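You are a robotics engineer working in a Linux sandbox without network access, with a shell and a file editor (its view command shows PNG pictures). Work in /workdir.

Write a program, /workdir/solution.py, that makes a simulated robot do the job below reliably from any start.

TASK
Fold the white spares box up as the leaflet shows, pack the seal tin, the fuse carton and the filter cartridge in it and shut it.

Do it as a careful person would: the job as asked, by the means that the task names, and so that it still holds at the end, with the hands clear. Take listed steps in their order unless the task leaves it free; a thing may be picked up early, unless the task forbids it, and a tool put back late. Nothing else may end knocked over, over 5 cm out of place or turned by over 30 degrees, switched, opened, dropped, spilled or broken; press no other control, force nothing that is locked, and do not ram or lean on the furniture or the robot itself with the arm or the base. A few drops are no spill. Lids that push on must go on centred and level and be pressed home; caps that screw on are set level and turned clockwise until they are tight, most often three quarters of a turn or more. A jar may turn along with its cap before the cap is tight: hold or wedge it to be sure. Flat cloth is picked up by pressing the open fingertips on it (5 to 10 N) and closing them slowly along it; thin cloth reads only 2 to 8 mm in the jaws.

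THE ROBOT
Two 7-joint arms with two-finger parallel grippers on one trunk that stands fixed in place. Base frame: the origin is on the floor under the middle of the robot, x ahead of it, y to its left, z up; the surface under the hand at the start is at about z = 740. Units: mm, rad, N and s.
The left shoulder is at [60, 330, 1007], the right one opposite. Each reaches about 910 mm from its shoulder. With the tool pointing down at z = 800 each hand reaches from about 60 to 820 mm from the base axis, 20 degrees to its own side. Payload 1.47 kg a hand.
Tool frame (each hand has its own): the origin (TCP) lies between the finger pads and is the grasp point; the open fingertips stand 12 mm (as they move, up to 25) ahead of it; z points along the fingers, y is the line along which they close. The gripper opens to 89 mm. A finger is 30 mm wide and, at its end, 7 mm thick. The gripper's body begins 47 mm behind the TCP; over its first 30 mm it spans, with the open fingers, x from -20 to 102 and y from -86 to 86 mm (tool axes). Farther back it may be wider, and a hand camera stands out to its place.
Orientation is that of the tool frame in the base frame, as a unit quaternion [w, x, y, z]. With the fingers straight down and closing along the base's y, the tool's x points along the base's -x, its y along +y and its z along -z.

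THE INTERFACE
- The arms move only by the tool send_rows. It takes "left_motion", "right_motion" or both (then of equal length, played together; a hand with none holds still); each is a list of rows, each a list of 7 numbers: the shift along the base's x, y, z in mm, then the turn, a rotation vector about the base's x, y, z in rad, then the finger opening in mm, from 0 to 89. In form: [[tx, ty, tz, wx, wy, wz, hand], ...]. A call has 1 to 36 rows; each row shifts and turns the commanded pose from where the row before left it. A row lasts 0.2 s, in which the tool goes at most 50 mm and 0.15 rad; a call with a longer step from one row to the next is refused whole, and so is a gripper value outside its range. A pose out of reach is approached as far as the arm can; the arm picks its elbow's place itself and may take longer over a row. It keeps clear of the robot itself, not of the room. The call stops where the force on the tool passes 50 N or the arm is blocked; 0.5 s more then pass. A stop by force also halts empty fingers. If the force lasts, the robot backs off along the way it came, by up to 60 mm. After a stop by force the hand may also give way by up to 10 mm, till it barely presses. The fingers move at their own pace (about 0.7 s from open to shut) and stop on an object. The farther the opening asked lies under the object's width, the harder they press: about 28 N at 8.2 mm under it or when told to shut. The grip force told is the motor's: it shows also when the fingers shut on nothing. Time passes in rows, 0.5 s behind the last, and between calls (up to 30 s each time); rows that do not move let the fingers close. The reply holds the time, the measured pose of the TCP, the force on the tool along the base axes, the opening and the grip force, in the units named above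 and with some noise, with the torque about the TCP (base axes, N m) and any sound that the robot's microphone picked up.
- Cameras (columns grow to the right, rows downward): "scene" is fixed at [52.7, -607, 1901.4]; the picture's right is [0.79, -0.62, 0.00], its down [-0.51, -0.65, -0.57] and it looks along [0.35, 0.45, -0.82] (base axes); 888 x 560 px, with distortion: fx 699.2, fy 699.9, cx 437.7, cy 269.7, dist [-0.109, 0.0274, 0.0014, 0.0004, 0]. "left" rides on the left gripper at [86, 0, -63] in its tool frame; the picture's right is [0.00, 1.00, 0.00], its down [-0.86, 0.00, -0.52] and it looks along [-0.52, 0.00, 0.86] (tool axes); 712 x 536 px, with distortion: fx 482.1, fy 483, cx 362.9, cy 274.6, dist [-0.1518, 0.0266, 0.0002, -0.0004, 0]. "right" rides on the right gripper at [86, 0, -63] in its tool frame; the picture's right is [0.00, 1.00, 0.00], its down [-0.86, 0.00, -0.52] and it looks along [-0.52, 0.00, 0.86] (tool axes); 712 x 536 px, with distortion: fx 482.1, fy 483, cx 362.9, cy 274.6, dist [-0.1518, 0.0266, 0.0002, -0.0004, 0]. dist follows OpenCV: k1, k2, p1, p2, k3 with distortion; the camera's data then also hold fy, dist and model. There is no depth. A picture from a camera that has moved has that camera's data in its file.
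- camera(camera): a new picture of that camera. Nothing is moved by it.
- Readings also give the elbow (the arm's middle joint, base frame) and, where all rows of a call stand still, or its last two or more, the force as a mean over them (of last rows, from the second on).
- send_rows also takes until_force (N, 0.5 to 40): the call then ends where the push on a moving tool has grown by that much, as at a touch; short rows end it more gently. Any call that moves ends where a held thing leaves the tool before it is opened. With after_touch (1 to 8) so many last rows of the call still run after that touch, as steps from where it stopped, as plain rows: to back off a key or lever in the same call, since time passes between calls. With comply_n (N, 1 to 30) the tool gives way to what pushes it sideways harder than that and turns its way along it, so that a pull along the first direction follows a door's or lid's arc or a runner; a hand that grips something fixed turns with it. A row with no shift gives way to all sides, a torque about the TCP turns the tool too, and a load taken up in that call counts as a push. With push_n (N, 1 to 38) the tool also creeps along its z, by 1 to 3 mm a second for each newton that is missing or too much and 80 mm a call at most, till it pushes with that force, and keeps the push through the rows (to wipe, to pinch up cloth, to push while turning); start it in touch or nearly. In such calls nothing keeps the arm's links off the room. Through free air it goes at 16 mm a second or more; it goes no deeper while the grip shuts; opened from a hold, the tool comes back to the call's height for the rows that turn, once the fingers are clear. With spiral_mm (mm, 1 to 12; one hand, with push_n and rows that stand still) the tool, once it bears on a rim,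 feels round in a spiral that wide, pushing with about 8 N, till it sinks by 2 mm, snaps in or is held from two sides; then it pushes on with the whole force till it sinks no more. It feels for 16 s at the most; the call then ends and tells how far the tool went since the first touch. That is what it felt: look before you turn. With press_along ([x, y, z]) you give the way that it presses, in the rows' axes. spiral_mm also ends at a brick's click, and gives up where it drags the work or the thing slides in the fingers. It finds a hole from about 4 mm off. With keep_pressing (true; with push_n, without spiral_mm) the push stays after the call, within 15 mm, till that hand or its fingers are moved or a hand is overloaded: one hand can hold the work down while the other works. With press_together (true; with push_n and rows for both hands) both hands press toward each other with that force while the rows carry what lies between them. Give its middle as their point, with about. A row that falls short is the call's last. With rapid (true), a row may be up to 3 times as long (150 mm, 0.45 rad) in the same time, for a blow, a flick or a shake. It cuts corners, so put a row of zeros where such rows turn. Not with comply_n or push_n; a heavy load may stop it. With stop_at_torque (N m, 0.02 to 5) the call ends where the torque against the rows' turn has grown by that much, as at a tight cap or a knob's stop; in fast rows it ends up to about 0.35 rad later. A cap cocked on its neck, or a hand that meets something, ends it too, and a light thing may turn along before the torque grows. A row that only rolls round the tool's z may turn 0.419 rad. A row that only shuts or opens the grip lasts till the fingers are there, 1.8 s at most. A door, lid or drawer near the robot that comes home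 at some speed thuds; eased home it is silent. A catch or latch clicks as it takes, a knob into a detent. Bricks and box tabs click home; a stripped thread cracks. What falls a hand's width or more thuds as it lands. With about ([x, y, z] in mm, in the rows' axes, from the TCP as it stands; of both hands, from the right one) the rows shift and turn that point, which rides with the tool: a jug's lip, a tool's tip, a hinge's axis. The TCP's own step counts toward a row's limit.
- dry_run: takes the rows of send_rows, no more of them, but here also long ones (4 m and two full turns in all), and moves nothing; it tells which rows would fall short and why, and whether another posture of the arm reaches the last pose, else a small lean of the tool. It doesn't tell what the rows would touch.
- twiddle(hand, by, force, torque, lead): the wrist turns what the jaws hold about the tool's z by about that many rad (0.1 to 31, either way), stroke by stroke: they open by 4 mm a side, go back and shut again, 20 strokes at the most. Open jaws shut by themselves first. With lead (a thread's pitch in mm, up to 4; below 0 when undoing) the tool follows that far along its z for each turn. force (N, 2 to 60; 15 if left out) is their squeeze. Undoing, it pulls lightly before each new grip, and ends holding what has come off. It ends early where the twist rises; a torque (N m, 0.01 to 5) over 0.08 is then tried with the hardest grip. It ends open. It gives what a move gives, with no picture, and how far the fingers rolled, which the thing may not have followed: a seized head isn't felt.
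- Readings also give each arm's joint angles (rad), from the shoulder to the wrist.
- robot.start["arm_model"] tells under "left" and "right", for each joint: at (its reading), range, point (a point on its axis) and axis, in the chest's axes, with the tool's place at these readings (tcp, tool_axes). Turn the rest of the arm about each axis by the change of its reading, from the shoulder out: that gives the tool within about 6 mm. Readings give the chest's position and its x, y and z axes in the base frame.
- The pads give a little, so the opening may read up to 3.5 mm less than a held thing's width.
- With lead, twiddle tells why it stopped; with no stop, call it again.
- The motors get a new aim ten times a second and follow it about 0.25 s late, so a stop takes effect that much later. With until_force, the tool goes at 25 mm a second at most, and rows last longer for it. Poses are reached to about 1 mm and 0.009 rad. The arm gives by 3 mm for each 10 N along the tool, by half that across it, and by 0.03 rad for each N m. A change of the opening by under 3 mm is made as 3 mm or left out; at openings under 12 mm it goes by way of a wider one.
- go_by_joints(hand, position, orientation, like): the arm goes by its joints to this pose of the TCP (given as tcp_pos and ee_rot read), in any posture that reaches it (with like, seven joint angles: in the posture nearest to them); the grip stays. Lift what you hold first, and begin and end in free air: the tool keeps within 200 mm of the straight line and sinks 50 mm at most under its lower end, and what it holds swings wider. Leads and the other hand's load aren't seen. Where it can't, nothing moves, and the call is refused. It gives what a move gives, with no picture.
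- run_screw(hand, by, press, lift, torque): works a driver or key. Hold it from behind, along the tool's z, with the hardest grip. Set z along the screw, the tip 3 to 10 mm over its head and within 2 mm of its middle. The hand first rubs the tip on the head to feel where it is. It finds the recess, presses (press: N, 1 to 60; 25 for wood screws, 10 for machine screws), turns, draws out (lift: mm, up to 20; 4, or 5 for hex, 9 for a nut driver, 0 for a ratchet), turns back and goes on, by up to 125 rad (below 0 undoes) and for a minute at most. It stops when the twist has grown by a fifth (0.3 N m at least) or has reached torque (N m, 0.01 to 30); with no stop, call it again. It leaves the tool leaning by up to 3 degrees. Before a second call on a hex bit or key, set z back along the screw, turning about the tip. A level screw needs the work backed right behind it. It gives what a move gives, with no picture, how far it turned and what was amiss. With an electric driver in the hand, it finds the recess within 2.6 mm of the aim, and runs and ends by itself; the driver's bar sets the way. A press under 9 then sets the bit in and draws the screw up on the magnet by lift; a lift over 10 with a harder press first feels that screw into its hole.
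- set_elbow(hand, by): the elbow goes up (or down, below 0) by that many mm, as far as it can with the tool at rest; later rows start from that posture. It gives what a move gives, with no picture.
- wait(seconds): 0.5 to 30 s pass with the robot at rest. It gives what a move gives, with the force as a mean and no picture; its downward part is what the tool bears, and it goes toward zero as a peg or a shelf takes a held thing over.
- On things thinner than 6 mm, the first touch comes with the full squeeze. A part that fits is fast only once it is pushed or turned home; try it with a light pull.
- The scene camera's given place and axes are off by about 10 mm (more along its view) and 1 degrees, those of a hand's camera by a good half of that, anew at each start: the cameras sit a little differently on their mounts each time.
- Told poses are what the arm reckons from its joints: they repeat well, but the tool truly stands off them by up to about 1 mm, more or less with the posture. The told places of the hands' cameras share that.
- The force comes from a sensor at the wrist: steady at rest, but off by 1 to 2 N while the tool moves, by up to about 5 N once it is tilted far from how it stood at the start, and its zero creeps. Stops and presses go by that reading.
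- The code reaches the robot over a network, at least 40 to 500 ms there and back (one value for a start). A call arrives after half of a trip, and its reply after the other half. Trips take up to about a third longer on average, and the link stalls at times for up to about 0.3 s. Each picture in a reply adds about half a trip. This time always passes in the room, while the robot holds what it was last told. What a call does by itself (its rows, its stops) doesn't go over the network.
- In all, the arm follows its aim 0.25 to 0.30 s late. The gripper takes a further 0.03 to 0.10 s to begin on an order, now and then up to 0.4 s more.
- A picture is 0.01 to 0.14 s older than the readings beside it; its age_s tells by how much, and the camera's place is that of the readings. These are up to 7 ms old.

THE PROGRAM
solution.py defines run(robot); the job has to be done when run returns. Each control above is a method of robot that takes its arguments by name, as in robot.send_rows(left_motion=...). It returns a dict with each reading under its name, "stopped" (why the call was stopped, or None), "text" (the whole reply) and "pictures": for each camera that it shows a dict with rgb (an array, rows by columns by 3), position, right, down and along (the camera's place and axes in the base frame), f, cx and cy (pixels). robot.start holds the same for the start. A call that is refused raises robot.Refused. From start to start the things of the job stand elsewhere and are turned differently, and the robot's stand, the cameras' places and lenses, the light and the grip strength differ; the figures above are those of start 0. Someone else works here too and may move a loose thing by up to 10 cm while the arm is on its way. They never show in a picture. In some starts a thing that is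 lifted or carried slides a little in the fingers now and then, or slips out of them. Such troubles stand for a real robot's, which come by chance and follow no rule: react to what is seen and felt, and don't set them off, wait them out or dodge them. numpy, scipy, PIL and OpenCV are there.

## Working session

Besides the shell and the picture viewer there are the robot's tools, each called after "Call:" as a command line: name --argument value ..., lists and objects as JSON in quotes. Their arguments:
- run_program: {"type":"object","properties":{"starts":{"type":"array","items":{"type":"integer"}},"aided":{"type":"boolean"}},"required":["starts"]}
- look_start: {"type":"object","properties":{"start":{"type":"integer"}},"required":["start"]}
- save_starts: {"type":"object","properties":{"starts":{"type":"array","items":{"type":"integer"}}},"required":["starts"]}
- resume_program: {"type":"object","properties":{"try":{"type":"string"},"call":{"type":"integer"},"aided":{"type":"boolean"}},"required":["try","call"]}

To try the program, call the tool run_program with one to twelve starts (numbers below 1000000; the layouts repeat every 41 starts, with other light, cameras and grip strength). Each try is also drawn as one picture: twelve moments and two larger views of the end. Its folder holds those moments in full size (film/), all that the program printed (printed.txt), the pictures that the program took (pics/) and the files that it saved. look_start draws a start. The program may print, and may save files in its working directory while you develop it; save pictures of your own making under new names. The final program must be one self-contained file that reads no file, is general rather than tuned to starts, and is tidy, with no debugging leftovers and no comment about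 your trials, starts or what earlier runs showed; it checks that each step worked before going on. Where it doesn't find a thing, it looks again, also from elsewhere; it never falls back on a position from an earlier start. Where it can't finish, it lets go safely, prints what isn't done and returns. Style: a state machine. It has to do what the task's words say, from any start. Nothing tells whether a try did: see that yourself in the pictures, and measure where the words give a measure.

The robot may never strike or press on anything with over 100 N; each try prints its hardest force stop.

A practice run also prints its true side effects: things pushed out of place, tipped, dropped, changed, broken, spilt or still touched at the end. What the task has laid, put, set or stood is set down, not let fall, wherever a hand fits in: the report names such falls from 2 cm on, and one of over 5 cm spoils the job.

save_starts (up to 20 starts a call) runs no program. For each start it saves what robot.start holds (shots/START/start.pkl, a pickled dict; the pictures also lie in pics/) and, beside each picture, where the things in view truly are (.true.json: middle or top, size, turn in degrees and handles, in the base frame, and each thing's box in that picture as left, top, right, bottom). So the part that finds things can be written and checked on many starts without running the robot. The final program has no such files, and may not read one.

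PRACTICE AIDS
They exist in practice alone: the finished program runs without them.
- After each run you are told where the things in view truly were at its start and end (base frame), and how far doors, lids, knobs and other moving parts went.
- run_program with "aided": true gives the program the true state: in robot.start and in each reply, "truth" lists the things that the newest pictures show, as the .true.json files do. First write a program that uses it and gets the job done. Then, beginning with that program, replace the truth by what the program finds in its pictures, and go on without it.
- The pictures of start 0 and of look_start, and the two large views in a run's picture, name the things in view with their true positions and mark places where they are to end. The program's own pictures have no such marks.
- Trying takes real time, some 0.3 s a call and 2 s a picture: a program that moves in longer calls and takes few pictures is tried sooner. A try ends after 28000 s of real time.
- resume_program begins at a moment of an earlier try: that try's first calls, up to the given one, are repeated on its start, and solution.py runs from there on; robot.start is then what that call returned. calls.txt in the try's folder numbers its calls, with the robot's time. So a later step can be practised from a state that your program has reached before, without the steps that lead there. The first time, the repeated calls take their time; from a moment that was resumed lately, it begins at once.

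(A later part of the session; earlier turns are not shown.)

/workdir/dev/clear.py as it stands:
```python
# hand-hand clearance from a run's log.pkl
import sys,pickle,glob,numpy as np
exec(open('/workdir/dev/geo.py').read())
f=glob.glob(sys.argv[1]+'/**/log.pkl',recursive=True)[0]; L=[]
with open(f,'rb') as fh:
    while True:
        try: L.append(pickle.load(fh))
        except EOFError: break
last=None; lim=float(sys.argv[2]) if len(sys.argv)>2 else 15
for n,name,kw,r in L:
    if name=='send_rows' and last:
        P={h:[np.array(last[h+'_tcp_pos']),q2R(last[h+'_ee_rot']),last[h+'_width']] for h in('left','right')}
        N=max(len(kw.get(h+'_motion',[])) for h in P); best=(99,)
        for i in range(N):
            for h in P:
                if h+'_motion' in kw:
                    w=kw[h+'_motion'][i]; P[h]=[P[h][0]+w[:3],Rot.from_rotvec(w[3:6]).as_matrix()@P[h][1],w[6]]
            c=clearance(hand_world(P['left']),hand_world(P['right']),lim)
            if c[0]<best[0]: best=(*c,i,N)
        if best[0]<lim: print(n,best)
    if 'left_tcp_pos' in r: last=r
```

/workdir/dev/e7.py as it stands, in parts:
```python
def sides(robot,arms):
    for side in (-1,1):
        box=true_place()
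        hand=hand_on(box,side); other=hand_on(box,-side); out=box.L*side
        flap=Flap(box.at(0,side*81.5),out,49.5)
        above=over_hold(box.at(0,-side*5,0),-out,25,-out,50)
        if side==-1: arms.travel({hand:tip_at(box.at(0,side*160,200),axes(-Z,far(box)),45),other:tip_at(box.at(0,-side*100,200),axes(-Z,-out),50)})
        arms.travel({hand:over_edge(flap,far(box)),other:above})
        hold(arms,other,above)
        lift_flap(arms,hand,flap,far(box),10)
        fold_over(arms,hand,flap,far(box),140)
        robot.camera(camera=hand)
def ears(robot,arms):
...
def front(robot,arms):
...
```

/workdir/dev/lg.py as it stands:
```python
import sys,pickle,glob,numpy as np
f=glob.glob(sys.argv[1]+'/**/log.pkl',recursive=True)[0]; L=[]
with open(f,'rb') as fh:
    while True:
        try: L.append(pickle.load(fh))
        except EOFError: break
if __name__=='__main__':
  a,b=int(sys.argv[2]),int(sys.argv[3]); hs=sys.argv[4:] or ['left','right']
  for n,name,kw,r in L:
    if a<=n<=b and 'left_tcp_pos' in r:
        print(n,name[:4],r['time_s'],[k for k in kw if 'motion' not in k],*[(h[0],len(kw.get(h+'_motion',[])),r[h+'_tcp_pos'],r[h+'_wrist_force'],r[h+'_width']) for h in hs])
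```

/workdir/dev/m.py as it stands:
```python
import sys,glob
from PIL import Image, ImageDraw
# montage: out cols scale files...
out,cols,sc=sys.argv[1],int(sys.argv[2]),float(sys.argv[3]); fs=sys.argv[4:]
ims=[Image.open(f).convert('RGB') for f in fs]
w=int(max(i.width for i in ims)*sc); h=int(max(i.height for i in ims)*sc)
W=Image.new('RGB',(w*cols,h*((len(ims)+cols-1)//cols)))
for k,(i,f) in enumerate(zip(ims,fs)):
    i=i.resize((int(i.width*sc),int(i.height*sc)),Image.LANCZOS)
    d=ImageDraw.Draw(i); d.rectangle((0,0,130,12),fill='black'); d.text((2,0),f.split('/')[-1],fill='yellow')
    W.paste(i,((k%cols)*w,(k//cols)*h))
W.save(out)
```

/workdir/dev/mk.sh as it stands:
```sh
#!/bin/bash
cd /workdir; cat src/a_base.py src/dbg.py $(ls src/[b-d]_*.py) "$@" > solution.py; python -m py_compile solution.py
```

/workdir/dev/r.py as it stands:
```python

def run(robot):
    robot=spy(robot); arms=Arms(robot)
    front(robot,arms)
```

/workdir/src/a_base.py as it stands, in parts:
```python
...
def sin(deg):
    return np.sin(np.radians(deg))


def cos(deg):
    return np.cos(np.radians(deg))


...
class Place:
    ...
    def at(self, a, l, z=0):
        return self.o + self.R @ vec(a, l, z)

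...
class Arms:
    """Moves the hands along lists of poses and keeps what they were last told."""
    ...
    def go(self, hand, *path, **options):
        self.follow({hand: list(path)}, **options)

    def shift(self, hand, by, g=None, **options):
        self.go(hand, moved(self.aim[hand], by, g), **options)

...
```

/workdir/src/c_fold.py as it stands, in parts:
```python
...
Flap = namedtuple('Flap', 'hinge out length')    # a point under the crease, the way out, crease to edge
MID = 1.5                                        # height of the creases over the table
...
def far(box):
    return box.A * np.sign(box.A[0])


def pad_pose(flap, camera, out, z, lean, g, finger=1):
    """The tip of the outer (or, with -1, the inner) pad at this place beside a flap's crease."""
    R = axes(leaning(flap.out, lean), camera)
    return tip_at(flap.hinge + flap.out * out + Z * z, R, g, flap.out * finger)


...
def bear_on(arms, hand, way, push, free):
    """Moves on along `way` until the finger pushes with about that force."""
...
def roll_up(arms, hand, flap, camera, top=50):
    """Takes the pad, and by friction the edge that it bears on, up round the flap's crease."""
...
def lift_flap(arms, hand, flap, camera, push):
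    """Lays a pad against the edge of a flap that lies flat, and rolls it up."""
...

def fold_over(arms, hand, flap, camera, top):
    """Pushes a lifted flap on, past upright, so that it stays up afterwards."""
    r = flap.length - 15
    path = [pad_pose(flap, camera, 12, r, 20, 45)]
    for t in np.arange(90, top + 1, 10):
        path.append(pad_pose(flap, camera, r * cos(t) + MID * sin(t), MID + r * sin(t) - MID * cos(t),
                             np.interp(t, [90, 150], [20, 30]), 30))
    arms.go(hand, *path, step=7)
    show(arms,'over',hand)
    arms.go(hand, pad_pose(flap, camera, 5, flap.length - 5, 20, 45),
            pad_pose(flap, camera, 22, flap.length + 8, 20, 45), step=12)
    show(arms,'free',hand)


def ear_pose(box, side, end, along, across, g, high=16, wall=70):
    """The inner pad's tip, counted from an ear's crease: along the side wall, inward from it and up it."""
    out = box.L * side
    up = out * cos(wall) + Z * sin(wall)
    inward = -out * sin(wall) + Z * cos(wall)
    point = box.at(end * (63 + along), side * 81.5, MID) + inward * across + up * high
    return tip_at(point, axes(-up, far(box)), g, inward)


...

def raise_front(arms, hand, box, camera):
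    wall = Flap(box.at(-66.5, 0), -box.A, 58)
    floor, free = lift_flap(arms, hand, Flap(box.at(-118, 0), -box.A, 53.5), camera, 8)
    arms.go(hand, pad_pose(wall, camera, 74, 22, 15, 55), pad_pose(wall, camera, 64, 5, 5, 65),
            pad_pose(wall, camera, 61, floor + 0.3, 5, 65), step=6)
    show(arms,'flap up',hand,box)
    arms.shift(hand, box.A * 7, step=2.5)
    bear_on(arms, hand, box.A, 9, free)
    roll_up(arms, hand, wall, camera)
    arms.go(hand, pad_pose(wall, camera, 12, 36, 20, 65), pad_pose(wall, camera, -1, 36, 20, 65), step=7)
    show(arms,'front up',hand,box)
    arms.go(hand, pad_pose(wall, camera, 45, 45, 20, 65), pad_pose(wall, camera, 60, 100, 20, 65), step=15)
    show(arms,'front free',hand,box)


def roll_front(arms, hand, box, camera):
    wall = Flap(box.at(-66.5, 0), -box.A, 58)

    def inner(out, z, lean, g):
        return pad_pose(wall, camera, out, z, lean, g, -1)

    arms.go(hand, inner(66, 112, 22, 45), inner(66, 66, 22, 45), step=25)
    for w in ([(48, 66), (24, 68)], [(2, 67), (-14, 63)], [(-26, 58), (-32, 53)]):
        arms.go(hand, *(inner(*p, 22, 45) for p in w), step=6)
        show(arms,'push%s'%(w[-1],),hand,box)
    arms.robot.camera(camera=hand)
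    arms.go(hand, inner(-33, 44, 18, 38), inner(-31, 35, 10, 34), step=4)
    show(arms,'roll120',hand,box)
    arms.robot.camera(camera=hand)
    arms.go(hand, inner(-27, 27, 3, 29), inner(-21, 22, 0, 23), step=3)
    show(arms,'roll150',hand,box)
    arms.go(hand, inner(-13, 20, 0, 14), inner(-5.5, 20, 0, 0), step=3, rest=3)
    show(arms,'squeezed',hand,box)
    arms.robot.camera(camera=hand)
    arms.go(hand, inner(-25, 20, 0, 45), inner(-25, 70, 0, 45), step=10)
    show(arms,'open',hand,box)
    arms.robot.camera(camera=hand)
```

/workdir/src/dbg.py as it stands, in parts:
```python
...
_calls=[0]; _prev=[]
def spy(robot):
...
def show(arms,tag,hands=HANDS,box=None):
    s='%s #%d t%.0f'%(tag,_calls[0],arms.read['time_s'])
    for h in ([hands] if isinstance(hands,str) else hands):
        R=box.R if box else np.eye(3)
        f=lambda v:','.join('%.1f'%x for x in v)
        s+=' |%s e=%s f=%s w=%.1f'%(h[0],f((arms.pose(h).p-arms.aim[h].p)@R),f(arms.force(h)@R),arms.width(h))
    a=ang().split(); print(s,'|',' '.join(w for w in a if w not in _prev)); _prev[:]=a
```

Call:
resume_program --try "014_start0" --call 40 --aided true

```text
start 0: the program ran to its end; ended at 162 s after 32 calls; force stops 0; side effects: spares box is still touched; picture: runs/018_start0/film.png
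truly, at the start (base frame, mm): white spares box middle [449.0, 150.0, 741.0], turned -84.0 degrees; seal tin middle [550.0, -46.0, 750.0], turned 47.0 degrees; white spares box inside top [450.0, 151.0, 743.0], turned -84.0 degrees; fuse carton middle [438.0, -118.0, 750.0], turned -50.0 degrees; filter cartridge middle [510.0, -211.0, 750.0], turned -146.0 degrees; white spares box front wall middle [357.0, 141.0, 741.0], turned to -0.0 degrees (shut 90.0, open 0.0); white spares box left side middle [438.0, 257.0, 741.0], turned to -0.0 degrees (shut 90.0, open 0.0); white spares box back wall middle [540.0, 160.0, 741.0], turned to -0.0 degrees (shut 90.0, open 0.0); white spares box wall top middle [328.0, 138.0, 741.0], turned to -0.0 degrees (shut 90.0, open 0.0); white spares box right side middle [460.0, 44.0, 741.0], turned to -0.0 degrees (shut 90.0, open 0.0); white spares box left front ear middle [346.0, 247.0, 741.0], turned to -0.0 degrees (shut 90.0, open 0.0); white spares box inner wall middle [300.0, 135.0, 741.0], turned to -0.0 degrees (shut 90.0, open 0.0); white spares box right front ear middle [368.0, 35.0, 741.0], turned to -0.0 degrees (shut 90.0, open 0.0); white spares box left back ear middle [529.0, 266.0, 741.0], turned to 0.0 degrees (shut 90.0, open 0.0); white spares box right back ear middle [551.0, 53.0, 741.0], turned to 0.0 degrees (shut 90.0, open 0.0); white spares box lid middle [627.0, 169.0, 741.0], turned to -0.0 degrees (shut 90.0, open 0.0)
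truly, at the end (base frame, mm): white spares box middle [477.0, 158.0, 741.0], turned -84.0 degrees; seal tin middle [550.0, -46.0, 750.0], turned 47.0 degrees; white spares box inside top [479.0, 158.0, 743.0], turned -84.0 degrees; fuse carton middle [438.0, -118.0, 750.0], turned -50.0 degrees; filter cartridge middle [510.0, -211.0, 750.0], turned -146.0 degrees; white spares box back wall middle [569.0, 167.0, 741.0], turned to 0.2 degrees (shut 90.0, open 0.0); white spares box right back ear middle [550.0, 100.0, 776.0], turned to 82.8 degrees (shut 90.0, open 0.0); white spares box left back ear middle [539.0, 229.0, 775.0], turned to 79.5 degrees (shut 90.0, open 0.0); white spares box right front ear middle [415.0, 87.0, 776.0], turned to 80.0 degrees (shut 90.0, open 0.0); white spares box left front ear middle [404.0, 214.0, 776.0], turned to 82.6 degrees (shut 90.0, open 0.0); white spares box front wall middle [385.0, 149.0, 742.0], turned to 0.6 degrees (shut 90.0, open 0.0); white spares box right side middle [486.0, 67.0, 765.0], turned to 67.6 degrees (shut 90.0, open 0.0); white spares box left side middle [468.0, 248.0, 765.0], turned to 68.9 degrees (shut 90.0, open 0.0); white spares box wall top middle [357.0, 146.0, 742.0], turned to 5.9 degrees (shut 90.0, open 0.0); white spares box inner wall middle [329.0, 143.0, 748.0], turned to 5.9 degrees (shut 90.0, open 0.0); white spares box lid middle [656.0, 175.0, 742.0], turned to -0.2 degrees (shut 90.0, open 0.0)
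truly, parts that move: white spares box front wall turns from 90 (shut) to 0 (open) degrees: -0 at the start, -0.1 to 0.8 on the way, 0.6 at the end; white spares box left side turns from 90 (shut) to 0 (open) degrees: -0 at the start, -0 to 69 on the way, 68.9 at the end; white spares box back wall turns from 90 (shut) to 0 (open) degrees: -0 at the start, -0 to 0.2 on the way, 0.2 at the end; white spares box wall top turns from 90 (shut) to 0 (open) degrees: -0 at the start, -0.2 to 23 on the way, 5.9 at the end; white spares box right side turns from 90 (shut) to 0 (open) degrees: -0 at the start, -0 to 67.7 on the way, 67.6 at the end; white spares box left front ear turns from 90 (shut) to 0 (open) degrees: -0 at the start, -0 to 82.8 on the way, 82.6 at the end; white spares box inner wall turns from 90 (shut) to 0 (open) degrees: -0 at the start, -0 to 23.3 on the way, 5.9 at the end; white spares box right front ear turns from 90 (shut) to 0 (open) degrees: -0 at the start, -0 to 80.3 on the way, 80 at the end
hold #6 t115 |l e=0.0,0.0,0.0 f=-2.1,0.0,29.5 w=0.0 | LBE=80 LFE=83 LS=69 RBE=83 RFE=80 RS=68 @457,154,6
edge r48.5 z0.6 #10 t120 |r e=-5.6,0.3,-0.3 f=-7.7,-1.7,2.9 w=45.2 | 
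lifted #11 t123 |r e=-5.7,1.2,0.7 f=-9.1,-3.3,5.6 w=45.6 | IW=23 WT=23
flap up #12 t126 |r e=-20.1,4.7,-2.9 f=-27.6,-2.4,5.0 w=69.8 | @477,158,6
edge r69.7 z0.9 #17 t133 |r e=-8.9,4.2,-0.6 f=-11.5,1.8,1.7 w=66.7 | @482,159,6
lifted #18 t138 |r e=-0.7,0.6,0.2 f=0.1,0.4,0.1 w=64.7 | IW=6 WT=6 @481,158,6
front up #19 t140 |r e=-0.2,0.7,-0.5 f=-0.0,0.5,0.5 w=64.7 | @479,158,6
front free #20 t143 |r e=-0.9,0.0,0.1 f=0.1,0.1,0.1 w=64.7 | @478,158,6
push(24, 68) #22 t147 |r e=-0.5,-0.1,-0.4 f=0.1,-0.0,0.5 w=44.9 | 
push(-14, 63) #23 t150 |r e=-0.1,0.3,0.3 f=0.1,0.4,0.4 w=44.9 | 
push(-32, 53) #24 t152 |r e=0.5,-0.1,0.2 f=0.2,0.5,0.4 w=44.9 | 
roll120 #26 t154 |r e=-0.3,0.5,0.2 f=0.1,0.3,0.4 w=33.5 | LBE=80 RBE=83 @477,158,6
roll150 #28 t156 |r e=-0.0,-0.1,-0.0 f=0.1,0.1,0.1 w=22.2 | 
squeezed #29 t159 |r e=-0.0,-0.0,-0.2 f=0.2,0.2,0.1 w=0.0 | 
open #31 t162 |r e=0.2,0.1,-0.1 f=0.2,0.1,-0.1 w=45.6 |
```

```bash
cd /workdir; python - <<'E'
s=open('src/c_fold.py').read()
s=s.replace("""    arms.go(hand, pad_pose(wall, camera, 74, 22, 15, 55), pad_pose(wall, camera, 64, 5, 5, 65),
            pad_pose(wall, camera, 61, floor + 0.3, 5, 65), step=6)
""","""    arms.go(hand, pad_pose(wall, camera, 64, 38, 20, 45), pad_pose(wall, camera, 48, 36, 15, 65), step=7)
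    show(arms,'creased',hand,box)
    arms.go(hand, pad_pose(wall, camera, 62, 30, 8, 65), pad_pose(wall, camera, 62, 5, 5, 65), step=9)
    arms.go(hand, pad_pose(wall, camera, 62, floor + 0.3, 5, 65), step=2)
""")
s=s.replace("arms.shift(hand, box.A * 7, step=2.5)","arms.shift(hand, box.A * 8, step=2.5)")
open('src/c_fold.py','w').write(s)
E
dev/mk.sh dev/e7.py dev/r.py
```

```text
(no output)
```

Call:
resume_program --try "014_start0" --call 40 --aided true

```text
start 0: the program crashed; ended at 125 s after 12 calls; force stops 1, the hardest at 50 N; side effects: spares box is still touched; spares box inner is still touched; picture: runs/019_start0/film.png
truly, at the start (base frame, mm): white spares box middle [449.0, 150.0, 741.0], turned -84.0 degrees; seal tin middle [550.0, -46.0, 750.0], turned 47.0 degrees; white spares box inside top [450.0, 151.0, 743.0], turned -84.0 degrees; fuse carton middle [438.0, -118.0, 750.0], turned -50.0 degrees; filter cartridge middle [510.0, -211.0, 750.0], turned -146.0 degrees; white spares box front wall middle [357.0, 141.0, 741.0], turned to -0.0 degrees (shut 90.0, open 0.0); white spares box left side middle [438.0, 257.0, 741.0], turned to -0.0 degrees (shut 90.0, open 0.0); white spares box back wall middle [540.0, 160.0, 741.0], turned to -0.0 degrees (shut 90.0, open 0.0); white spares box wall top middle [328.0, 138.0, 741.0], turned to -0.0 degrees (shut 90.0, open 0.0); white spares box right side middle [460.0, 44.0, 741.0], turned to -0.0 degrees (shut 90.0, open 0.0); white spares box left front ear middle [346.0, 247.0, 741.0], turned to -0.0 degrees (shut 90.0, open 0.0); white spares box inner wall middle [300.0, 135.0, 741.0], turned to -0.0 degrees (shut 90.0, open 0.0); white spares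 box right front ear middle [368.0, 35.0, 741.0], turned to -0.0 degrees (shut 90.0, open 0.0); white spares box left back ear middle [529.0, 266.0, 741.0], turned to 0.0 degrees (shut 90.0, open 0.0); white spares box right back ear middle [551.0, 53.0, 741.0], turned to 0.0 degrees (shut 90.0, open 0.0); white spares box lid middle [627.0, 169.0, 741.0], turned to -0.0 degrees (shut 90.0, open 0.0)
truly, at the end (base frame, mm): white spares box middle [459.0, 154.0, 741.0], turned -84.0 degrees; seal tin middle [550.0, -46.0, 750.0], turned 47.0 degrees; white spares box inside top [460.0, 154.0, 743.0], turned -84.0 degrees; fuse carton middle [438.0, -118.0, 750.0], turned -50.0 degrees; filter cartridge middle [510.0, -211.0, 750.0], turned -146.0 degrees; white spares box inner wall middle [326.0, 141.0, 772.0], turned to 47.2 degrees (shut 90.0, open 0.0); white spares box back wall middle [550.0, 163.0, 741.0], turned to 0.0 degrees (shut 90.0, open 0.0); white spares box wall top middle [339.0, 143.0, 748.0], turned to 15.2 degrees (shut 90.0, open 0.0); white spares box left back ear middle [520.0, 225.0, 775.0], turned to 79.6 degrees (shut 90.0, open 0.0); white spares box right back ear middle [531.0, 96.0, 776.0], turned to 83.0 degrees (shut 90.0, open 0.0); white spares box front wall middle [367.0, 145.0, 744.0], turned to 5.4 degrees (shut 90.0, open 0.0); white spares box left front ear middle [386.0, 211.0, 776.0], turned to 82.8 degrees (shut 90.0, open 0.0); white spares box right front ear middle [397.0, 84.0, 776.0], turned to 80.3 degrees (shut 90.0, open 0.0); white spares box left side middle [450.0, 245.0, 765.0], turned to 69.0 degrees (shut 90.0, open 0.0); white spares box right side middle [467.0, 63.0, 765.0], turned to 67.7 degrees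 (shut 90.0, open 0.0); white spares box lid middle [637.0, 172.0, 742.0], turned to -0.0 degrees (shut 90.0, open 0.0)
truly, parts that move: white spares box front wall turns from 90 (shut) to 0 (open) degrees: -0 at the start, -0.1 to 5.4 on the way, 5.4 at the end; white spares box left side turns from 90 (shut) to 0 (open) degrees: -0 at the start, -0 to 69 on the way, 69 at the end; white spares box back wall turns from 90 (shut) to 0 (open) degrees: -0 at the start, -0 to 0.2 on the way, 0 at the end; white spares box wall top turns from 90 (shut) to 0 (open) degrees: -0 at the start, -0 to 22.6 on the way, 15.2 at the end; white spares box right side turns from 90 (shut) to 0 (open) degrees: -0 at the start, -0 to 67.7 on the way, 67.7 at the end; white spares box left front ear turns from 90 (shut) to 0 (open) degrees: -0 at the start, -0 to 82.8 on the way, 82.8 at the end; white spares box inner wall turns from 90 (shut) to 0 (open) degrees: -0 at the start, -0 to 47.3 on the way, 47.2 at the end; white spares box right front ear turns from 90 (shut) to 0 (open) degrees: -0 at the start, -0 to 80.3 on the way, 80.3 at the end
hold #6 t115 |l e=0.0,0.0,0.0 f=-2.1,0.0,29.5 w=0.0 | LBE=80 LFE=83 LS=69 RBE=83 RFE=80 RS=68 @457,154,6
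edge r48.5 z0.6 #10 t120 |r e=-5.6,0.3,-0.3 f=-7.7,-1.7,2.9 w=45.2 | 
lifted #11 t123 |r e=-5.6,1.2,0.8 f=-8.5,-3.3,4.8 w=45.2 | IW=24 WT=23
   STOP 12 stopped in row 5 (right hand): the force on the tool passed its limit at 50 N (the reading
Traceback (most recent call last):
  File "solution.py", line 451, in run
    front(robot,arms)
    ~~~~~^^^^^^^^^^^^
  File "solution.py", line 446, in front
    raise_front(arms,hand,box,out)
    ~~~~~~~~~~~^^^^^^^^^^^^^^^^^^^
  File "solution.py", line 377, in raise_front
    arms.go(hand, pad_pose(wall, camera, 64, 38, 20, 45), pad_pose(wall, camera, 48, 36, 15, 65), step=7)
    ~~~~~~~^^^^^^^^^^^^^^^^^^^^^^^^^^^^^^^^^^^^^^^^^^^^^^^^^^^^^^^^^^^^^^^^^^^^^^^^^^^^^^^^^^^^^^^^^^^^^^
  File "solution.py", line 187, in go
    self.follow({hand: list(path)}, **options)
    ~~~~~~~~~~~^^^^^^^^^^^^^^^^^^^^^^^^^^^^^^^
  File "solution.py", line 184, in follow
    raise Trouble('the arm was stopped ' + why)
<run_path>.Trouble: the arm was stopped stopped in row 5 (right hand): the force on the tool passed its limit at 50 N (the readings are from after the stop); the commanded pose is now the measured one
```

```bash
cd /workdir; python dev/lg.py runs/019_start0 10 12; python dev/clear.py runs/019_start0 25; python - <<'E'
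import sys; sys.argv=['','runs/019_start0']; __name__='x'
exec(open('dev/lg.py').read())
for w in L[-1][2]['right_motion']: print(np.round(w,2))
print(L[-1][3]['stopped'], L[-1][3]['right_moment'], L[-1][3]['right_joint angles'])
E
ls runs/019_start0/film
```

```text
10 send 120.3 [] ('l', 0, [500.6, 158.4, 764.4], [-1.3, -0.4, 27.5], 0.0) ('r', 4, [305.1, 139.0, 765.5], [-7.7, -1.7, 2.9], 45.2)
11 send 123.2 [] ('l', 0, [501.3, 158.6, 764.4], [0.1, -0.2, 26.7], 0.0) ('r', 10, [316.4, 141.1, 807.6], [-8.5, -3.3, 4.8], 45.2)
12 send 125.0 [] ('l', 0, [502.4, 158.8, 766.0], [-0.8, 0.0, 3.7], 0.0) ('r', 8, [336.2, 143.9, 815.7], [-1.1, 0.2, 0.3], 53.4)
[ 5.77e+00  6.10e-01  2.80e-01  0.00e+00 -1.00e-02 -0.00e+00  4.50e+01]
[ 5.77e+00  6.10e-01  2.80e-01  0.00e+00 -1.00e-02 -0.00e+00  4.50e+01]
[ 5.77e+00  6.10e-01  2.80e-01  0.00e+00 -1.00e-02 -0.00e+00  4.50e+01]
[ 5.78e+00  6.10e-01 -7.90e-01 -0.00e+00  2.00e-02 -0.00e+00  4.90e+01]
[ 5.78e+00  6.10e-01 -7.90e-01 -0.00e+00  2.00e-02  0.00e+00  5.30e+01]
[ 5.78e+00  6.10e-01 -7.90e-01 -0.00e+00  2.00e-02  0.00e+00  5.70e+01]
[ 5.78e+00  6.10e-01 -7.90e-01 -0.00e+00  2.00e-02 -0.00e+00  6.10e+01]
[ 5.78e+00  6.10e-01 -7.90e-01 -0.00e+00  2.00e-02  0.00e+00  6.50e+01]
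stopped in row 5 (right hand): the force on the tool passed its limit at 50 N (the readings are from after the stop); the commanded pose is now the measured one [-0.1, 0.05, -0.05] [1.765, 0.478, -0.677, 2.082, 0.035, 0.522, 2.602]
00_101s.png
01_101s.png
02_109s.png
03_109s.png
04_109s.png
05_115s.png
06_115s.png
07_123s.png
08_123s.png
09_123s.png
10_125s.png
11_125s.png
```

View /workdir/runs/019_start0/film.png

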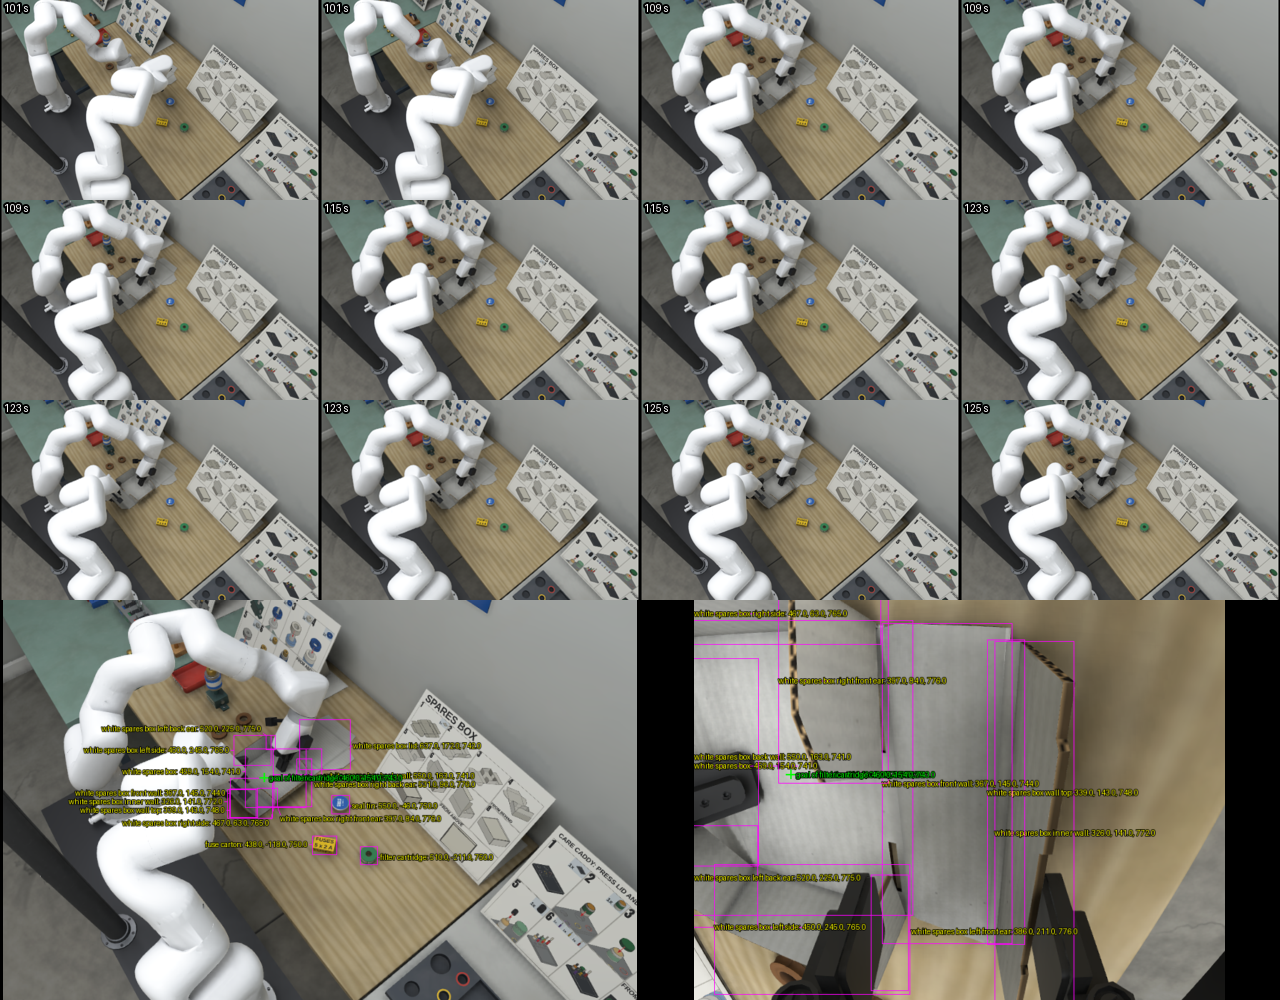

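```bash
cd /workdir; python - <<'E'
s=open('src/c_fold.py').read()
a=s.index("def fold_over"); b=s.index("def ear_pose")
s=s[:a]+'''def fold_over(arms, hand, flap, camera, top, g=45):
    """Lets a lifted flap sink back, gets under its edge and pushes it round to the angle `top`."""
    r = flap.length
    arms.go(hand, pad_pose(flap, camera, r * cos(50) + 10, r * sin(50) + 6, 15, g),
            pad_pose(flap, camera, r + 8, 30, 10, g), pad_pose(flap, camera, r + 6, 3.5, 10, g), step=14)
    show(arms,'sunk',hand)
    path = []
    for t in np.arange(10, top + 1, 10):
        lean = np.interp(t, [40, 90, 150], [10, 18, 30])
        under = np.interp(t, [20, 80], [11, 14])
        along = min(t, 90 - lean)
        if t > 90 - lean:
            out, z = (r - under) * cos(t), (r - under) * sin(t)
        else:
            out, z = r * cos(t) - under * sin(lean), r * sin(t) - under * cos(lean)
        path.append(pad_pose(flap, camera, out + MID * sin(t), max(3.5, MID + z - MID * cos(t)), lean,
                             np.interp(t, [90, 120], [g, 30])))
    arms.go(hand, *path, step=8)
    show(arms,'over',hand)


def let_go(arms, hand, flap, camera):
    arms.go(hand, pad_pose(flap, camera, 5, flap.length - 5, 20, 45),
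            pad_pose(flap, camera, 22, flap.length + 8, 20, 45), step=12)
    show(arms,'free',hand)


'''.replace("        along = min(t, 90 - lean)\n","")+s[b:]
a=s.index("def raise_front"); b=s.index("def roll_front")
s=s[:a]+'''def raise_front(arms, hand, box, camera):
    wall = Flap(box.at(-66.5, 0), -box.A, 58)
    flap = Flap(box.at(-118, 0), -box.A, 52.5)
    floor, free = lift_flap(arms, hand, flap, camera, 8)
    fold_over(arms, hand, flap, camera, 110)
    arms.go(hand, pad_pose(wall, camera, 63, 34, 8, 65), pad_pose(wall, camera, 63, 5, 5, 65), step=9)
    arms.go(hand, pad_pose(wall, camera, 63, floor + 0.3, 5, 65), step=2)
    show(arms,'flap up',hand,box)
    arms.shift(hand, box.A * 9, step=2.5)
    bear_on(arms, hand, box.A, 9, free)
    roll_up(arms, hand, wall, camera)
    fold_over(arms, hand, wall, camera, 90, 65)
    arms.go(hand, pad_pose(wall, camera, 45, 45, 20, 65), pad_pose(wall, camera, 60, 100, 20, 65), step=15)
    show(arms,'front free',hand,box)


'''+s[b:]
open('src/c_fold.py','w').write(s)
s=open('dev/e7.py').read()
s=s.replace("fold_over(arms,hand,flap,far(box),140)","fold_over(arms,hand,flap,far(box),140); let_go(arms,hand,flap,far(box))")
open('dev/e7.py','w').write(s)
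E
dev/mk.sh dev/e7.py dev/r.py
```

```text
(no output)
```

Call:
resume_program --try "014_start0" --call 40 --aided true

```text
start 0: the program ran to its end; ended at 173 s after 34 calls; force stops 0; side effects: spares box is still touched; spares box inner is still touched; picture: runs/020_start0/film.png
truly, at the start (base frame, mm): white spares box middle [449.0, 150.0, 741.0], turned -84.0 degrees; seal tin middle [550.0, -46.0, 750.0], turned 47.0 degrees; white spares box inside top [450.0, 151.0, 743.0], turned -84.0 degrees; fuse carton middle [438.0, -118.0, 750.0], turned -50.0 degrees; filter cartridge middle [510.0, -211.0, 750.0], turned -146.0 degrees; white spares box front wall middle [357.0, 141.0, 741.0], turned to -0.0 degrees (shut 90.0, open 0.0); white spares box left side middle [438.0, 257.0, 741.0], turned to -0.0 degrees (shut 90.0, open 0.0); white spares box back wall middle [540.0, 160.0, 741.0], turned to -0.0 degrees (shut 90.0, open 0.0); white spares box wall top middle [328.0, 138.0, 741.0], turned to -0.0 degrees (shut 90.0, open 0.0); white spares box right side middle [460.0, 44.0, 741.0], turned to -0.0 degrees (shut 90.0, open 0.0); white spares box left front ear middle [346.0, 247.0, 741.0], turned to -0.0 degrees (shut 90.0, open 0.0); white spares box inner wall middle [300.0, 135.0, 741.0], turned to -0.0 degrees (shut 90.0, open 0.0); white spares box right front ear middle [368.0, 35.0, 741.0], turned to -0.0 degrees (shut 90.0, open 0.0); white spares box left back ear middle [529.0, 266.0, 741.0], turned to 0.0 degrees (shut 90.0, open 0.0); white spares box right back ear middle [551.0, 53.0, 741.0], turned to 0.0 degrees (shut 90.0, open 0.0); white spares box lid middle [627.0, 169.0, 741.0],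 turned to -0.0 degrees (shut 90.0, open 0.0)
truly, at the end (base frame, mm): white spares box middle [458.0, 154.0, 741.0], turned -84.0 degrees; seal tin middle [550.0, -46.0, 750.0], turned 47.0 degrees; fuse carton middle [438.0, -118.0, 750.0], turned -50.0 degrees; filter cartridge middle [510.0, -211.0, 750.0], turned -146.0 degrees; white spares box inner wall middle [416.0, 150.0, 811.0], turned to 15.6 degrees (shut 90.0, open 0.0); white spares box wall top middle [393.0, 148.0, 795.0], turned to 42.7 degrees (shut 90.0, open 0.0); white spares box back wall middle [550.0, 164.0, 741.0], turned to 0.2 degrees (shut 90.0, open 0.0); white spares box front wall middle [391.0, 148.0, 767.0], turned to 89.2 degrees (shut 90.0, open 0.0); white spares box left back ear middle [519.0, 224.0, 774.0], turned to 79.6 degrees (shut 90.0, open 0.0); white spares box right back ear middle [530.0, 99.0, 775.0], turned to 82.9 degrees (shut 90.0, open 0.0); white spares box right front ear middle [408.0, 86.0, 775.0], turned to 103.2 degrees (shut 90.0, open 0.0); white spares box left side middle [449.0, 243.0, 766.0], turned to 72.1 degrees (shut 90.0, open 0.0); white spares box right side middle [467.0, 65.0, 766.0], turned to 71.4 degrees (shut 90.0, open 0.0); white spares box lid middle [636.0, 173.0, 742.0], turned to -0.1 degrees (shut 90.0, open 0.0); white spares box right lid wing middle [649.0, 77.0, 742.0], turned to -0.0 degrees (shut 90.0, open 0.0); white spares box lid flap middle [718.0, 181.0, 742.0], turned to -0.0 degrees (shut 90.0, open 0.0)
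truly, parts that move: white spares box front wall turns from 90 (shut) to 0 (open) degrees: -0 at the start, -0.1 to 97.3 on the way, 89.2 at the end; white spares box left side turns from 90 (shut) to 0 (open) degrees: -0 at the start, -0 to 76.1 on the way, 72.1 at the end; white spares box back wall turns from 90 (shut) to 0 (open) degrees: -0 at the start, -0 to 0.2 on the way, 0.2 at the end; white spares box wall top turns from 90 (shut) to 0 (open) degrees: -0 at the start, -0 to 70.8 on the way, 42.7 at the end; white spares box right side turns from 90 (shut) to 0 (open) degrees: -0 at the start, -0 to 75.5 on the way, 71.4 at the end; white spares box left front ear turns from 90 (shut) to 0 (open) degrees: -0 at the start, -0 to 123.5 on the way, 119.4 at the end; white spares box inner wall turns from 90 (shut) to 0 (open) degrees: -0 at the start, -0 to 28.7 on the way, 15.6 at the end; white spares box right front ear turns from 90 (shut) to 0 (open) degrees: -0 at the start, -0 to 125 on the way, 103.2 at the end
hold #5 t114 |l e=0.0,0.0,0.0 f=-0.3,-0.9,25.3 w=0.0 | LBE=80 LFE=83 LS=69 RBE=83 RFE=80 RS=68 @457,154,6
edge r47.5 z0.7 #9 t119 |r e=-6.6,0.5,-0.1 f=-8.7,-1.8,2.8 w=45.2 | 
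lifted #10 t122 |r e=-6.8,0.6,1.0 f=-9.5,-3.8,5.5 w=45.6 | IW=26 WT=20
sunk #11 t124 |r e=-0.6,0.2,0.6 f=0.1,0.3,0.2 w=43.7 | IW=8 WT=5
over #12 t128 |r e=-2.5,0.9,1.4 f=-3.8,-0.9,1.2 w=35.9 | FW=10 IW=29 WT=71
flap up #14 t132 |r e=-1.8,0.5,2.4 f=-2.1,-0.3,3.2 w=65.1 | IW=19 WT=51
edge r47.0 z1.0 #17 t136 |r e=-5.8,-0.4,0.7 f=-8.0,-2.4,3.7 w=66.3 | IW=23 WT=63
lifted #18 t139 |r e=-4.7,-0.3,1.2 f=-7.7,-2.8,4.5 w=66.3 | FW=44 IW=13 WT=42 @458,154,6
sunk #19 t141 |r e=-0.8,0.3,1.0 f=-0.2,0.0,0.7 w=64.7 | FW=19 WT=34
over #20 t146 |r e=-2.2,0.2,1.9 f=-2.9,0.3,1.1 w=65.5 | FW=84 IW=12 LFE=91 LS=68 RFE=92 RS=67 WT=31
front free #21 t148 |r e=-1.6,-1.2,1.1 f=0.1,0.1,0.3 w=64.7 | FW=40 LFE=83 RFE=80
push(24, 68) #23 t152 |r e=-1.4,-0.5,0.8 f=-0.8,0.9,0.9 w=44.5 | FW=56 IW=14 WT=41
push(-14, 63) #24 t154 |r e=-1.0,-0.5,2.9 f=-1.5,-1.2,4.2 w=44.9 | FW=84 IW=17 LFE=102 LS=69 RFE=103 RS=68 WT=50
push(-32, 53) #25 t156 |r e=1.3,-0.4,7.3 f=-0.7,-2.6,11.1 w=46.4 | FW=97 LFE=124 LS=74 RFE=125 RS=73 WT=49
roll120 #27 t159 |r e=1.4,1.4,8.7 f=-0.3,-0.7,10.4 w=37.4 | FW=93 IW=18 LBE=80 LFE=119 LS=75 RBE=83 RFE=121 RS=74 WT=56
   STOP 29 stopped in row 4 (right hand): the held thing left the tool; the commanded pose is now the
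roll150 #30 t163 |r e=2.9,1.9,12.0 f=-5.4,-4.0,20.5 w=30.8 | FW=96 IW=14 LS=76 RS=75 WT=52
squeezed #31 t170 |r e=6.7,2.1,12.9 f=0.2,-2.2,19.9 w=31.6 | FW=95 RS=76 WT=55
open #33 t173 |r e=1.6,-0.7,0.1 f=-0.2,-0.2,2.5 w=47.6 | FW=89 IW=15 LS=72 RFE=104 RS=71 WT=42
```

```bash
cd /workdir; python dev/m.py tmp/m.png 2 0.9 $(ls runs/020_start0/pics/*.png | tail -4)
```

```text
(no output)
```

View /workdir/tmp/m.png

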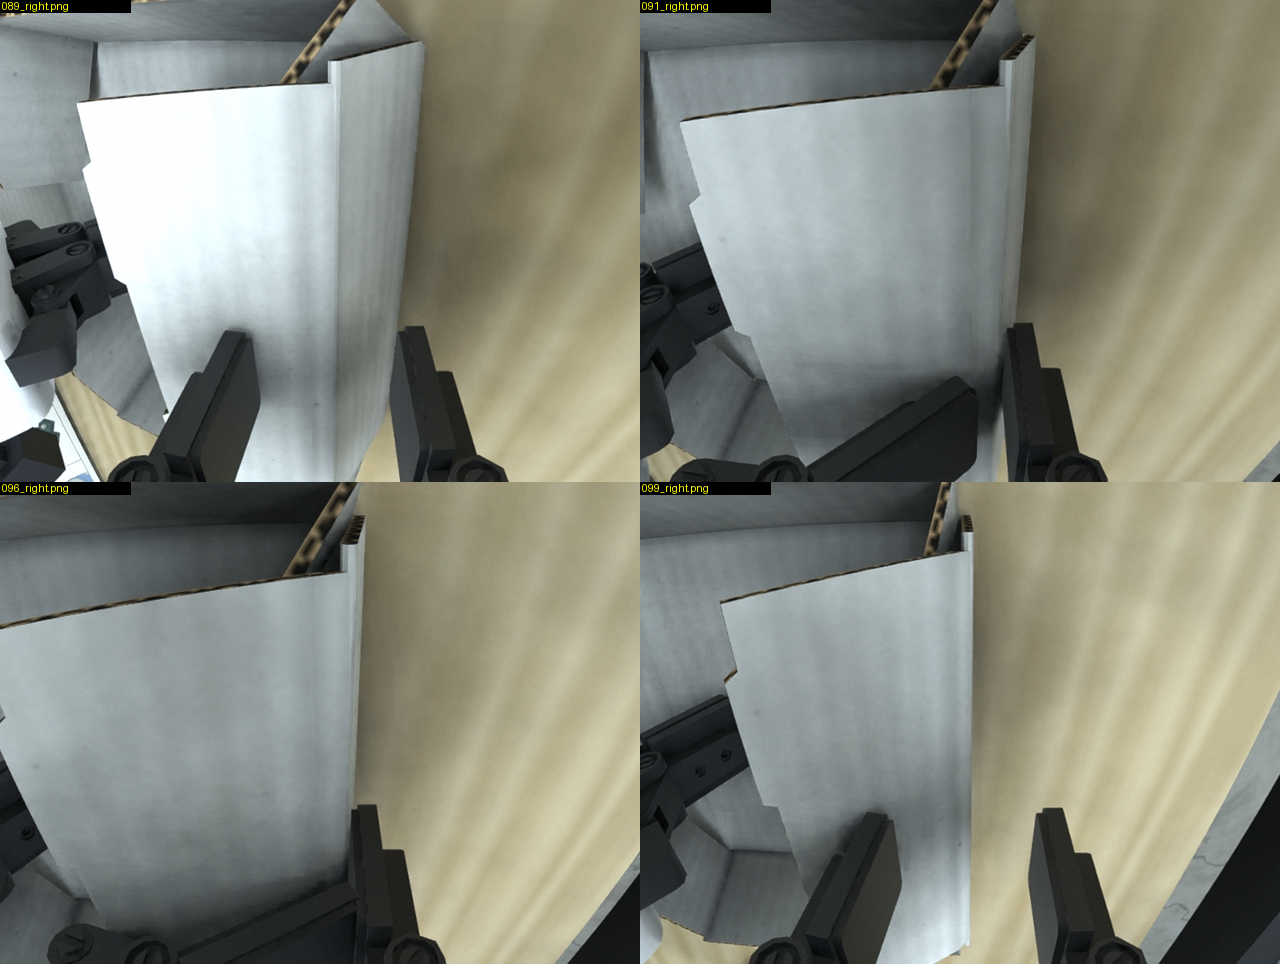

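```bash
cd /workdir; python - <<'E'
s=open('src/c_fold.py').read()
a=s.index("    path = []\n    for t in np.arange(10"); b=s.index("def let_go")
s=s[:a]+'''    def pushing(t):
        lean = np.interp(t, [40, 90, 150], [10, 18, 28])
        under = np.interp(t, [20, 80, 110, 150], [11, 14, 13, 6])
        if t > 90 - lean:
            out, z = (r - under) * cos(t), (r - under) * sin(t)
        else:
            out, z = r * cos(t) - under * sin(lean), r * sin(t) - under * cos(lean)
        return pad_pose(flap, camera, out + MID * sin(t), max(3.5, MID + z - MID * cos(t)), lean,
                        np.interp(t, [90, 130], [g, 14]))

    arms.go(hand, *map(pushing, np.arange(10, min(top, 140) + 1, 10)), step=8)
    show(arms,'over',hand)
    for t in np.arange(150, top + 1, 5):
        arms.go(hand, pushing(t), step=2.5)
        show(arms,'over%d'%t,hand)


'''+s[b:]
s=s.replace("wall=70","wall=80")
s=s.replace("""    arms.go(hand, pad_pose(flap, camera, 5, flap.length - 5, 20, 45),
""","""    arms.go(hand, pad_pose(flap, camera, -22, flap.length - 14, 25, 20), pad_pose(flap, camera, 2, flap.length - 5, 20, 45),
""")
open('src/c_fold.py','w').write(s)
s=open('dev/e7.py').read()
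s=s.replace("far(box),140)","far(box),170)").replace("-side*5,0","-side*12,0")
open('dev/e7.py','w').write(s)
E
cat > dev/r.py <<'E'

def run(robot):
    robot=spy(robot); arms=Arms(robot)
    sides(robot,arms); ears(robot,arms); print('MARK',_calls[0]); front(robot,arms)
E
dev/mk.sh dev/e7.py dev/r.py
```

```text
(no output)
```

Call:
run_program --starts '[0]' --aided true

```text
start 0: the program crashed; ended at 181 s after 78 calls; force stops 1, the hardest at 50 N; side effects: spares box is still touched; picture: runs/021_start0/film.png
truly, at the start (base frame, mm): white spares box middle [449.0, 150.0, 741.0], turned -84.0 degrees; seal tin middle [550.0, -46.0, 750.0], turned 47.0 degrees; white spares box inside top [450.0, 151.0, 743.0], turned -84.0 degrees; fuse carton middle [438.0, -118.0, 750.0], turned -50.0 degrees; filter cartridge middle [510.0, -211.0, 750.0], turned -146.0 degrees; white spares box front wall middle [357.0, 141.0, 741.0], turned to -0.0 degrees (shut 90.0, open 0.0); white spares box left side middle [438.0, 257.0, 741.0], turned to -0.0 degrees (shut 90.0, open 0.0); white spares box back wall middle [540.0, 160.0, 741.0], turned to -0.0 degrees (shut 90.0, open 0.0); white spares box wall top middle [328.0, 138.0, 741.0], turned to -0.0 degrees (shut 90.0, open 0.0); white spares box right side middle [460.0, 44.0, 741.0], turned to -0.0 degrees (shut 90.0, open 0.0); white spares box left front ear middle [346.0, 247.0, 741.0], turned to -0.0 degrees (shut 90.0, open 0.0); white spares box inner wall middle [300.0, 135.0, 741.0], turned to -0.0 degrees (shut 90.0, open 0.0); white spares box right front ear middle [368.0, 35.0, 741.0], turned to -0.0 degrees (shut 90.0, open 0.0); white spares box left back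 ear middle [529.0, 266.0, 741.0], turned to 0.0 degrees (shut 90.0, open 0.0); white spares box right back ear middle [551.0, 53.0, 741.0], turned to 0.0 degrees (shut 90.0, open 0.0); white spares box lid middle [627.0, 169.0, 741.0], turned to -0.0 degrees (shut 90.0, open 0.0)
truly, at the end (base frame, mm): white spares box middle [463.0, 156.0, 741.0], turned -87.0 degrees; seal tin middle [550.0, -46.0, 750.0], turned 47.0 degrees; white spares box inside top [464.0, 156.0, 743.0], turned -87.0 degrees; fuse carton middle [438.0, -118.0, 750.0], turned -50.0 degrees; filter cartridge middle [510.0, -211.0, 750.0], turned -146.0 degrees; white spares box back wall middle [555.0, 161.0, 742.0], turned to 0.0 degrees (shut 90.0, open 0.0); white spares box inner wall middle [321.0, 148.0, 761.0], turned to 39.8 degrees (shut 90.0, open 0.0); white spares box front wall middle [371.0, 151.0, 742.0], turned to 0.6 degrees (shut 90.0, open 0.0); white spares box wall top middle [342.0, 149.0, 742.0], turned to 5.0 degrees (shut 90.0, open 0.0); white spares box right side middle [468.0, 73.0, 767.0], turned to 85.5 degrees (shut 90.0, open 0.0); white spares box right front ear middle [375.0, 67.0, 767.0], turned to 0.3 degrees (shut 90.0, open 0.0); white spares box left side middle [458.0, 245.0, 766.0], turned to 72.3 degrees (shut 90.0, open 0.0); white spares box right back ear middle [559.0, 79.0, 767.0], turned to 1.5 degrees (shut 90.0, open 0.0); white spares box left front ear middle [366.0, 238.0, 766.0], turned to 4.2 degrees (shut 90.0, open 0.0); white spares box left back ear middle [549.0, 248.0, 766.0], turned to 4.1 degrees (shut 90.0, open 0.0); white spares box lid middle [642.0, 166.0, 742.0], turned to -0.0 degrees (shut 90.0, open 0.0)
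truly, parts that move: white spares box front wall turns from 90 (shut) to 0 (open) degrees: -0 at the start, -11.3 to 2.4 on the way, 0.6 at the end; white spares box left side turns from 90 (shut) to 0 (open) degrees: -0 at the start, -0 to 160.2 on the way, 72.3 at the end; white spares box back wall turns from 90 (shut) to 0 (open) degrees: -0 at the start, -4 to 3.3 on the way, 0 at the end; white spares box wall top turns from 90 (shut) to 0 (open) degrees: -0 at the start, -0.2 to 18 on the way, 5 at the end; white spares box right side turns from 90 (shut) to 0 (open) degrees: -0 at the start, -0 to 159.9 on the way, 85.5 at the end; white spares box left front ear turns from 90 (shut) to 0 (open) degrees: -0 at the start, -75.4 to 22.2 on the way, 4.2 at the end; white spares box inner wall turns from 90 (shut) to 0 (open) degrees: -0 at the start, -0 to 81.5 on the way, 39.8 at the end; white spares box right front ear turns from 90 (shut) to 0 (open) degrees: -0 at the start, -74.1 to 22.7 on the way, 0.3 at the end
53,10 TILT3
earfree #53 t124 |r e=0.1,0.8,-0.5 f=0.2,0.1,0.0 w=44.1 | IW=1 LBE=4 LS=72 RFE=4 RS=89 @469,155,8
ear #55 t132 |r e=14.3,-11.2,6.2 f=18.3,-9.0,2.6 w=29.6 | BW=-4 lid=3 RBE=22 RS=104 @444,152,3 TILT1
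earfree #56 t134 |r e=-0.2,0.3,0.3 f=0.1,-0.1,0.0 w=44.9 | RBE=1 RS=90
MARK 57
hold #62 t146 |l e=0.0,0.0,0.0 f=0.7,-1.7,23.2 w=0.0 | @445,152,3
edge r47.5 z0.5 #66 t152 |r e=-5.5,-0.3,-0.3 f=-6.9,-3.1,3.6 w=46.4 | 
lifted #67 t154 |r e=-5.9,0.6,0.5 f=-7.4,-2.8,3.8 w=46.4 | IW=30 WT=18 @446,152,3
sunk #68 t157 |r e=-0.9,0.5,0.4 f=0.3,0.3,0.0 w=44.9 | IW=10 WT=3
over #69 t161 |r e=-12.0,2.5,1.6 f=-16.6,-3.3,6.2 w=32.4 | FW=2 IW=82 LS=74 WT=7 @448,153,3
flap up #71 t164 |r e=-1.6,0.5,1.2 f=-1.1,0.4,0.5 w=65.1 | IW=59 WT=9
edge r48.3 z0.8 #74 t169 |r e=-5.5,0.3,0.5 f=-7.7,-1.3,2.6 w=66.7 | IW=71 LS=75 WT=11
lifted #75 t172 |r e=-13.9,-0.5,-8.0 f=-17.7,-1.8,-8.3 w=68.2 | BW=3 IW=55 LFE=4 LS=66 lid=4 RBE=2 RS=86 WT=14 @453,154,3 TILT7
sunk #76 t175 |r e=-0.9,0.3,0.9 f=-0.9,0.2,0.2 w=65.1 | IW=56 LS=72 WT=8 @448,154,3
over #77 t179 |r e=-22.7,1.1,-10.3 f=-29.7,-4.5,-7.4 w=71.0 | BW=3 IW=72 LS=67 lid=4 WT=13 @472,158,3 TILT7
   STOP 78 stopped in row 5 (left hand): the force on the tool passed its limit at 50 N (the readings
Traceback (most recent call last):
  File "solution.py", line 465, in run
    sides(robot,arms); ears(robot,arms); print('MARK',_calls[0]); front(robot,arms)
                                                                  ~~~~~^^^^^^^^^^^^
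  File "solution.py", line 460, in front
    raise_front(arms,hand,box,out)
    ~~~~~~~~~~~^^^^^^^^^^^^^^^^^^^
  File "solution.py", line 401, in raise_front
    arms.go(hand, pad_pose(wall, camera, 45, 45, 20, 65), pad_pose(wall, camera, 60, 100, 20, 65), step=15)
    ~~~~~~~^^^^^^^^^^^^^^^^^^^^^^^^^^^^^^^^^^^^^^^^^^^^^^^^^^^^^^^^^^^^^^^^^^^^^^^^^^^^^^^^^^^^^^^^^^^^^^^^
  File "solution.py", line 187, in go
    self.follow({hand: list(path)}, **options)
    ~~~~~~~~~~~^^^^^^^^^^^^^^^^^^^^^^^^^^^^^^^
  File "solution.py", line 184, in follow
    raise Trouble('the arm was stopped ' + why)
<run_path>.Trouble: the arm was stopped stopped in row 5 (left hand): the force on the tool passed its limit at 50 N (the readings are from after the stop); the commanded pose is now the measured one
```

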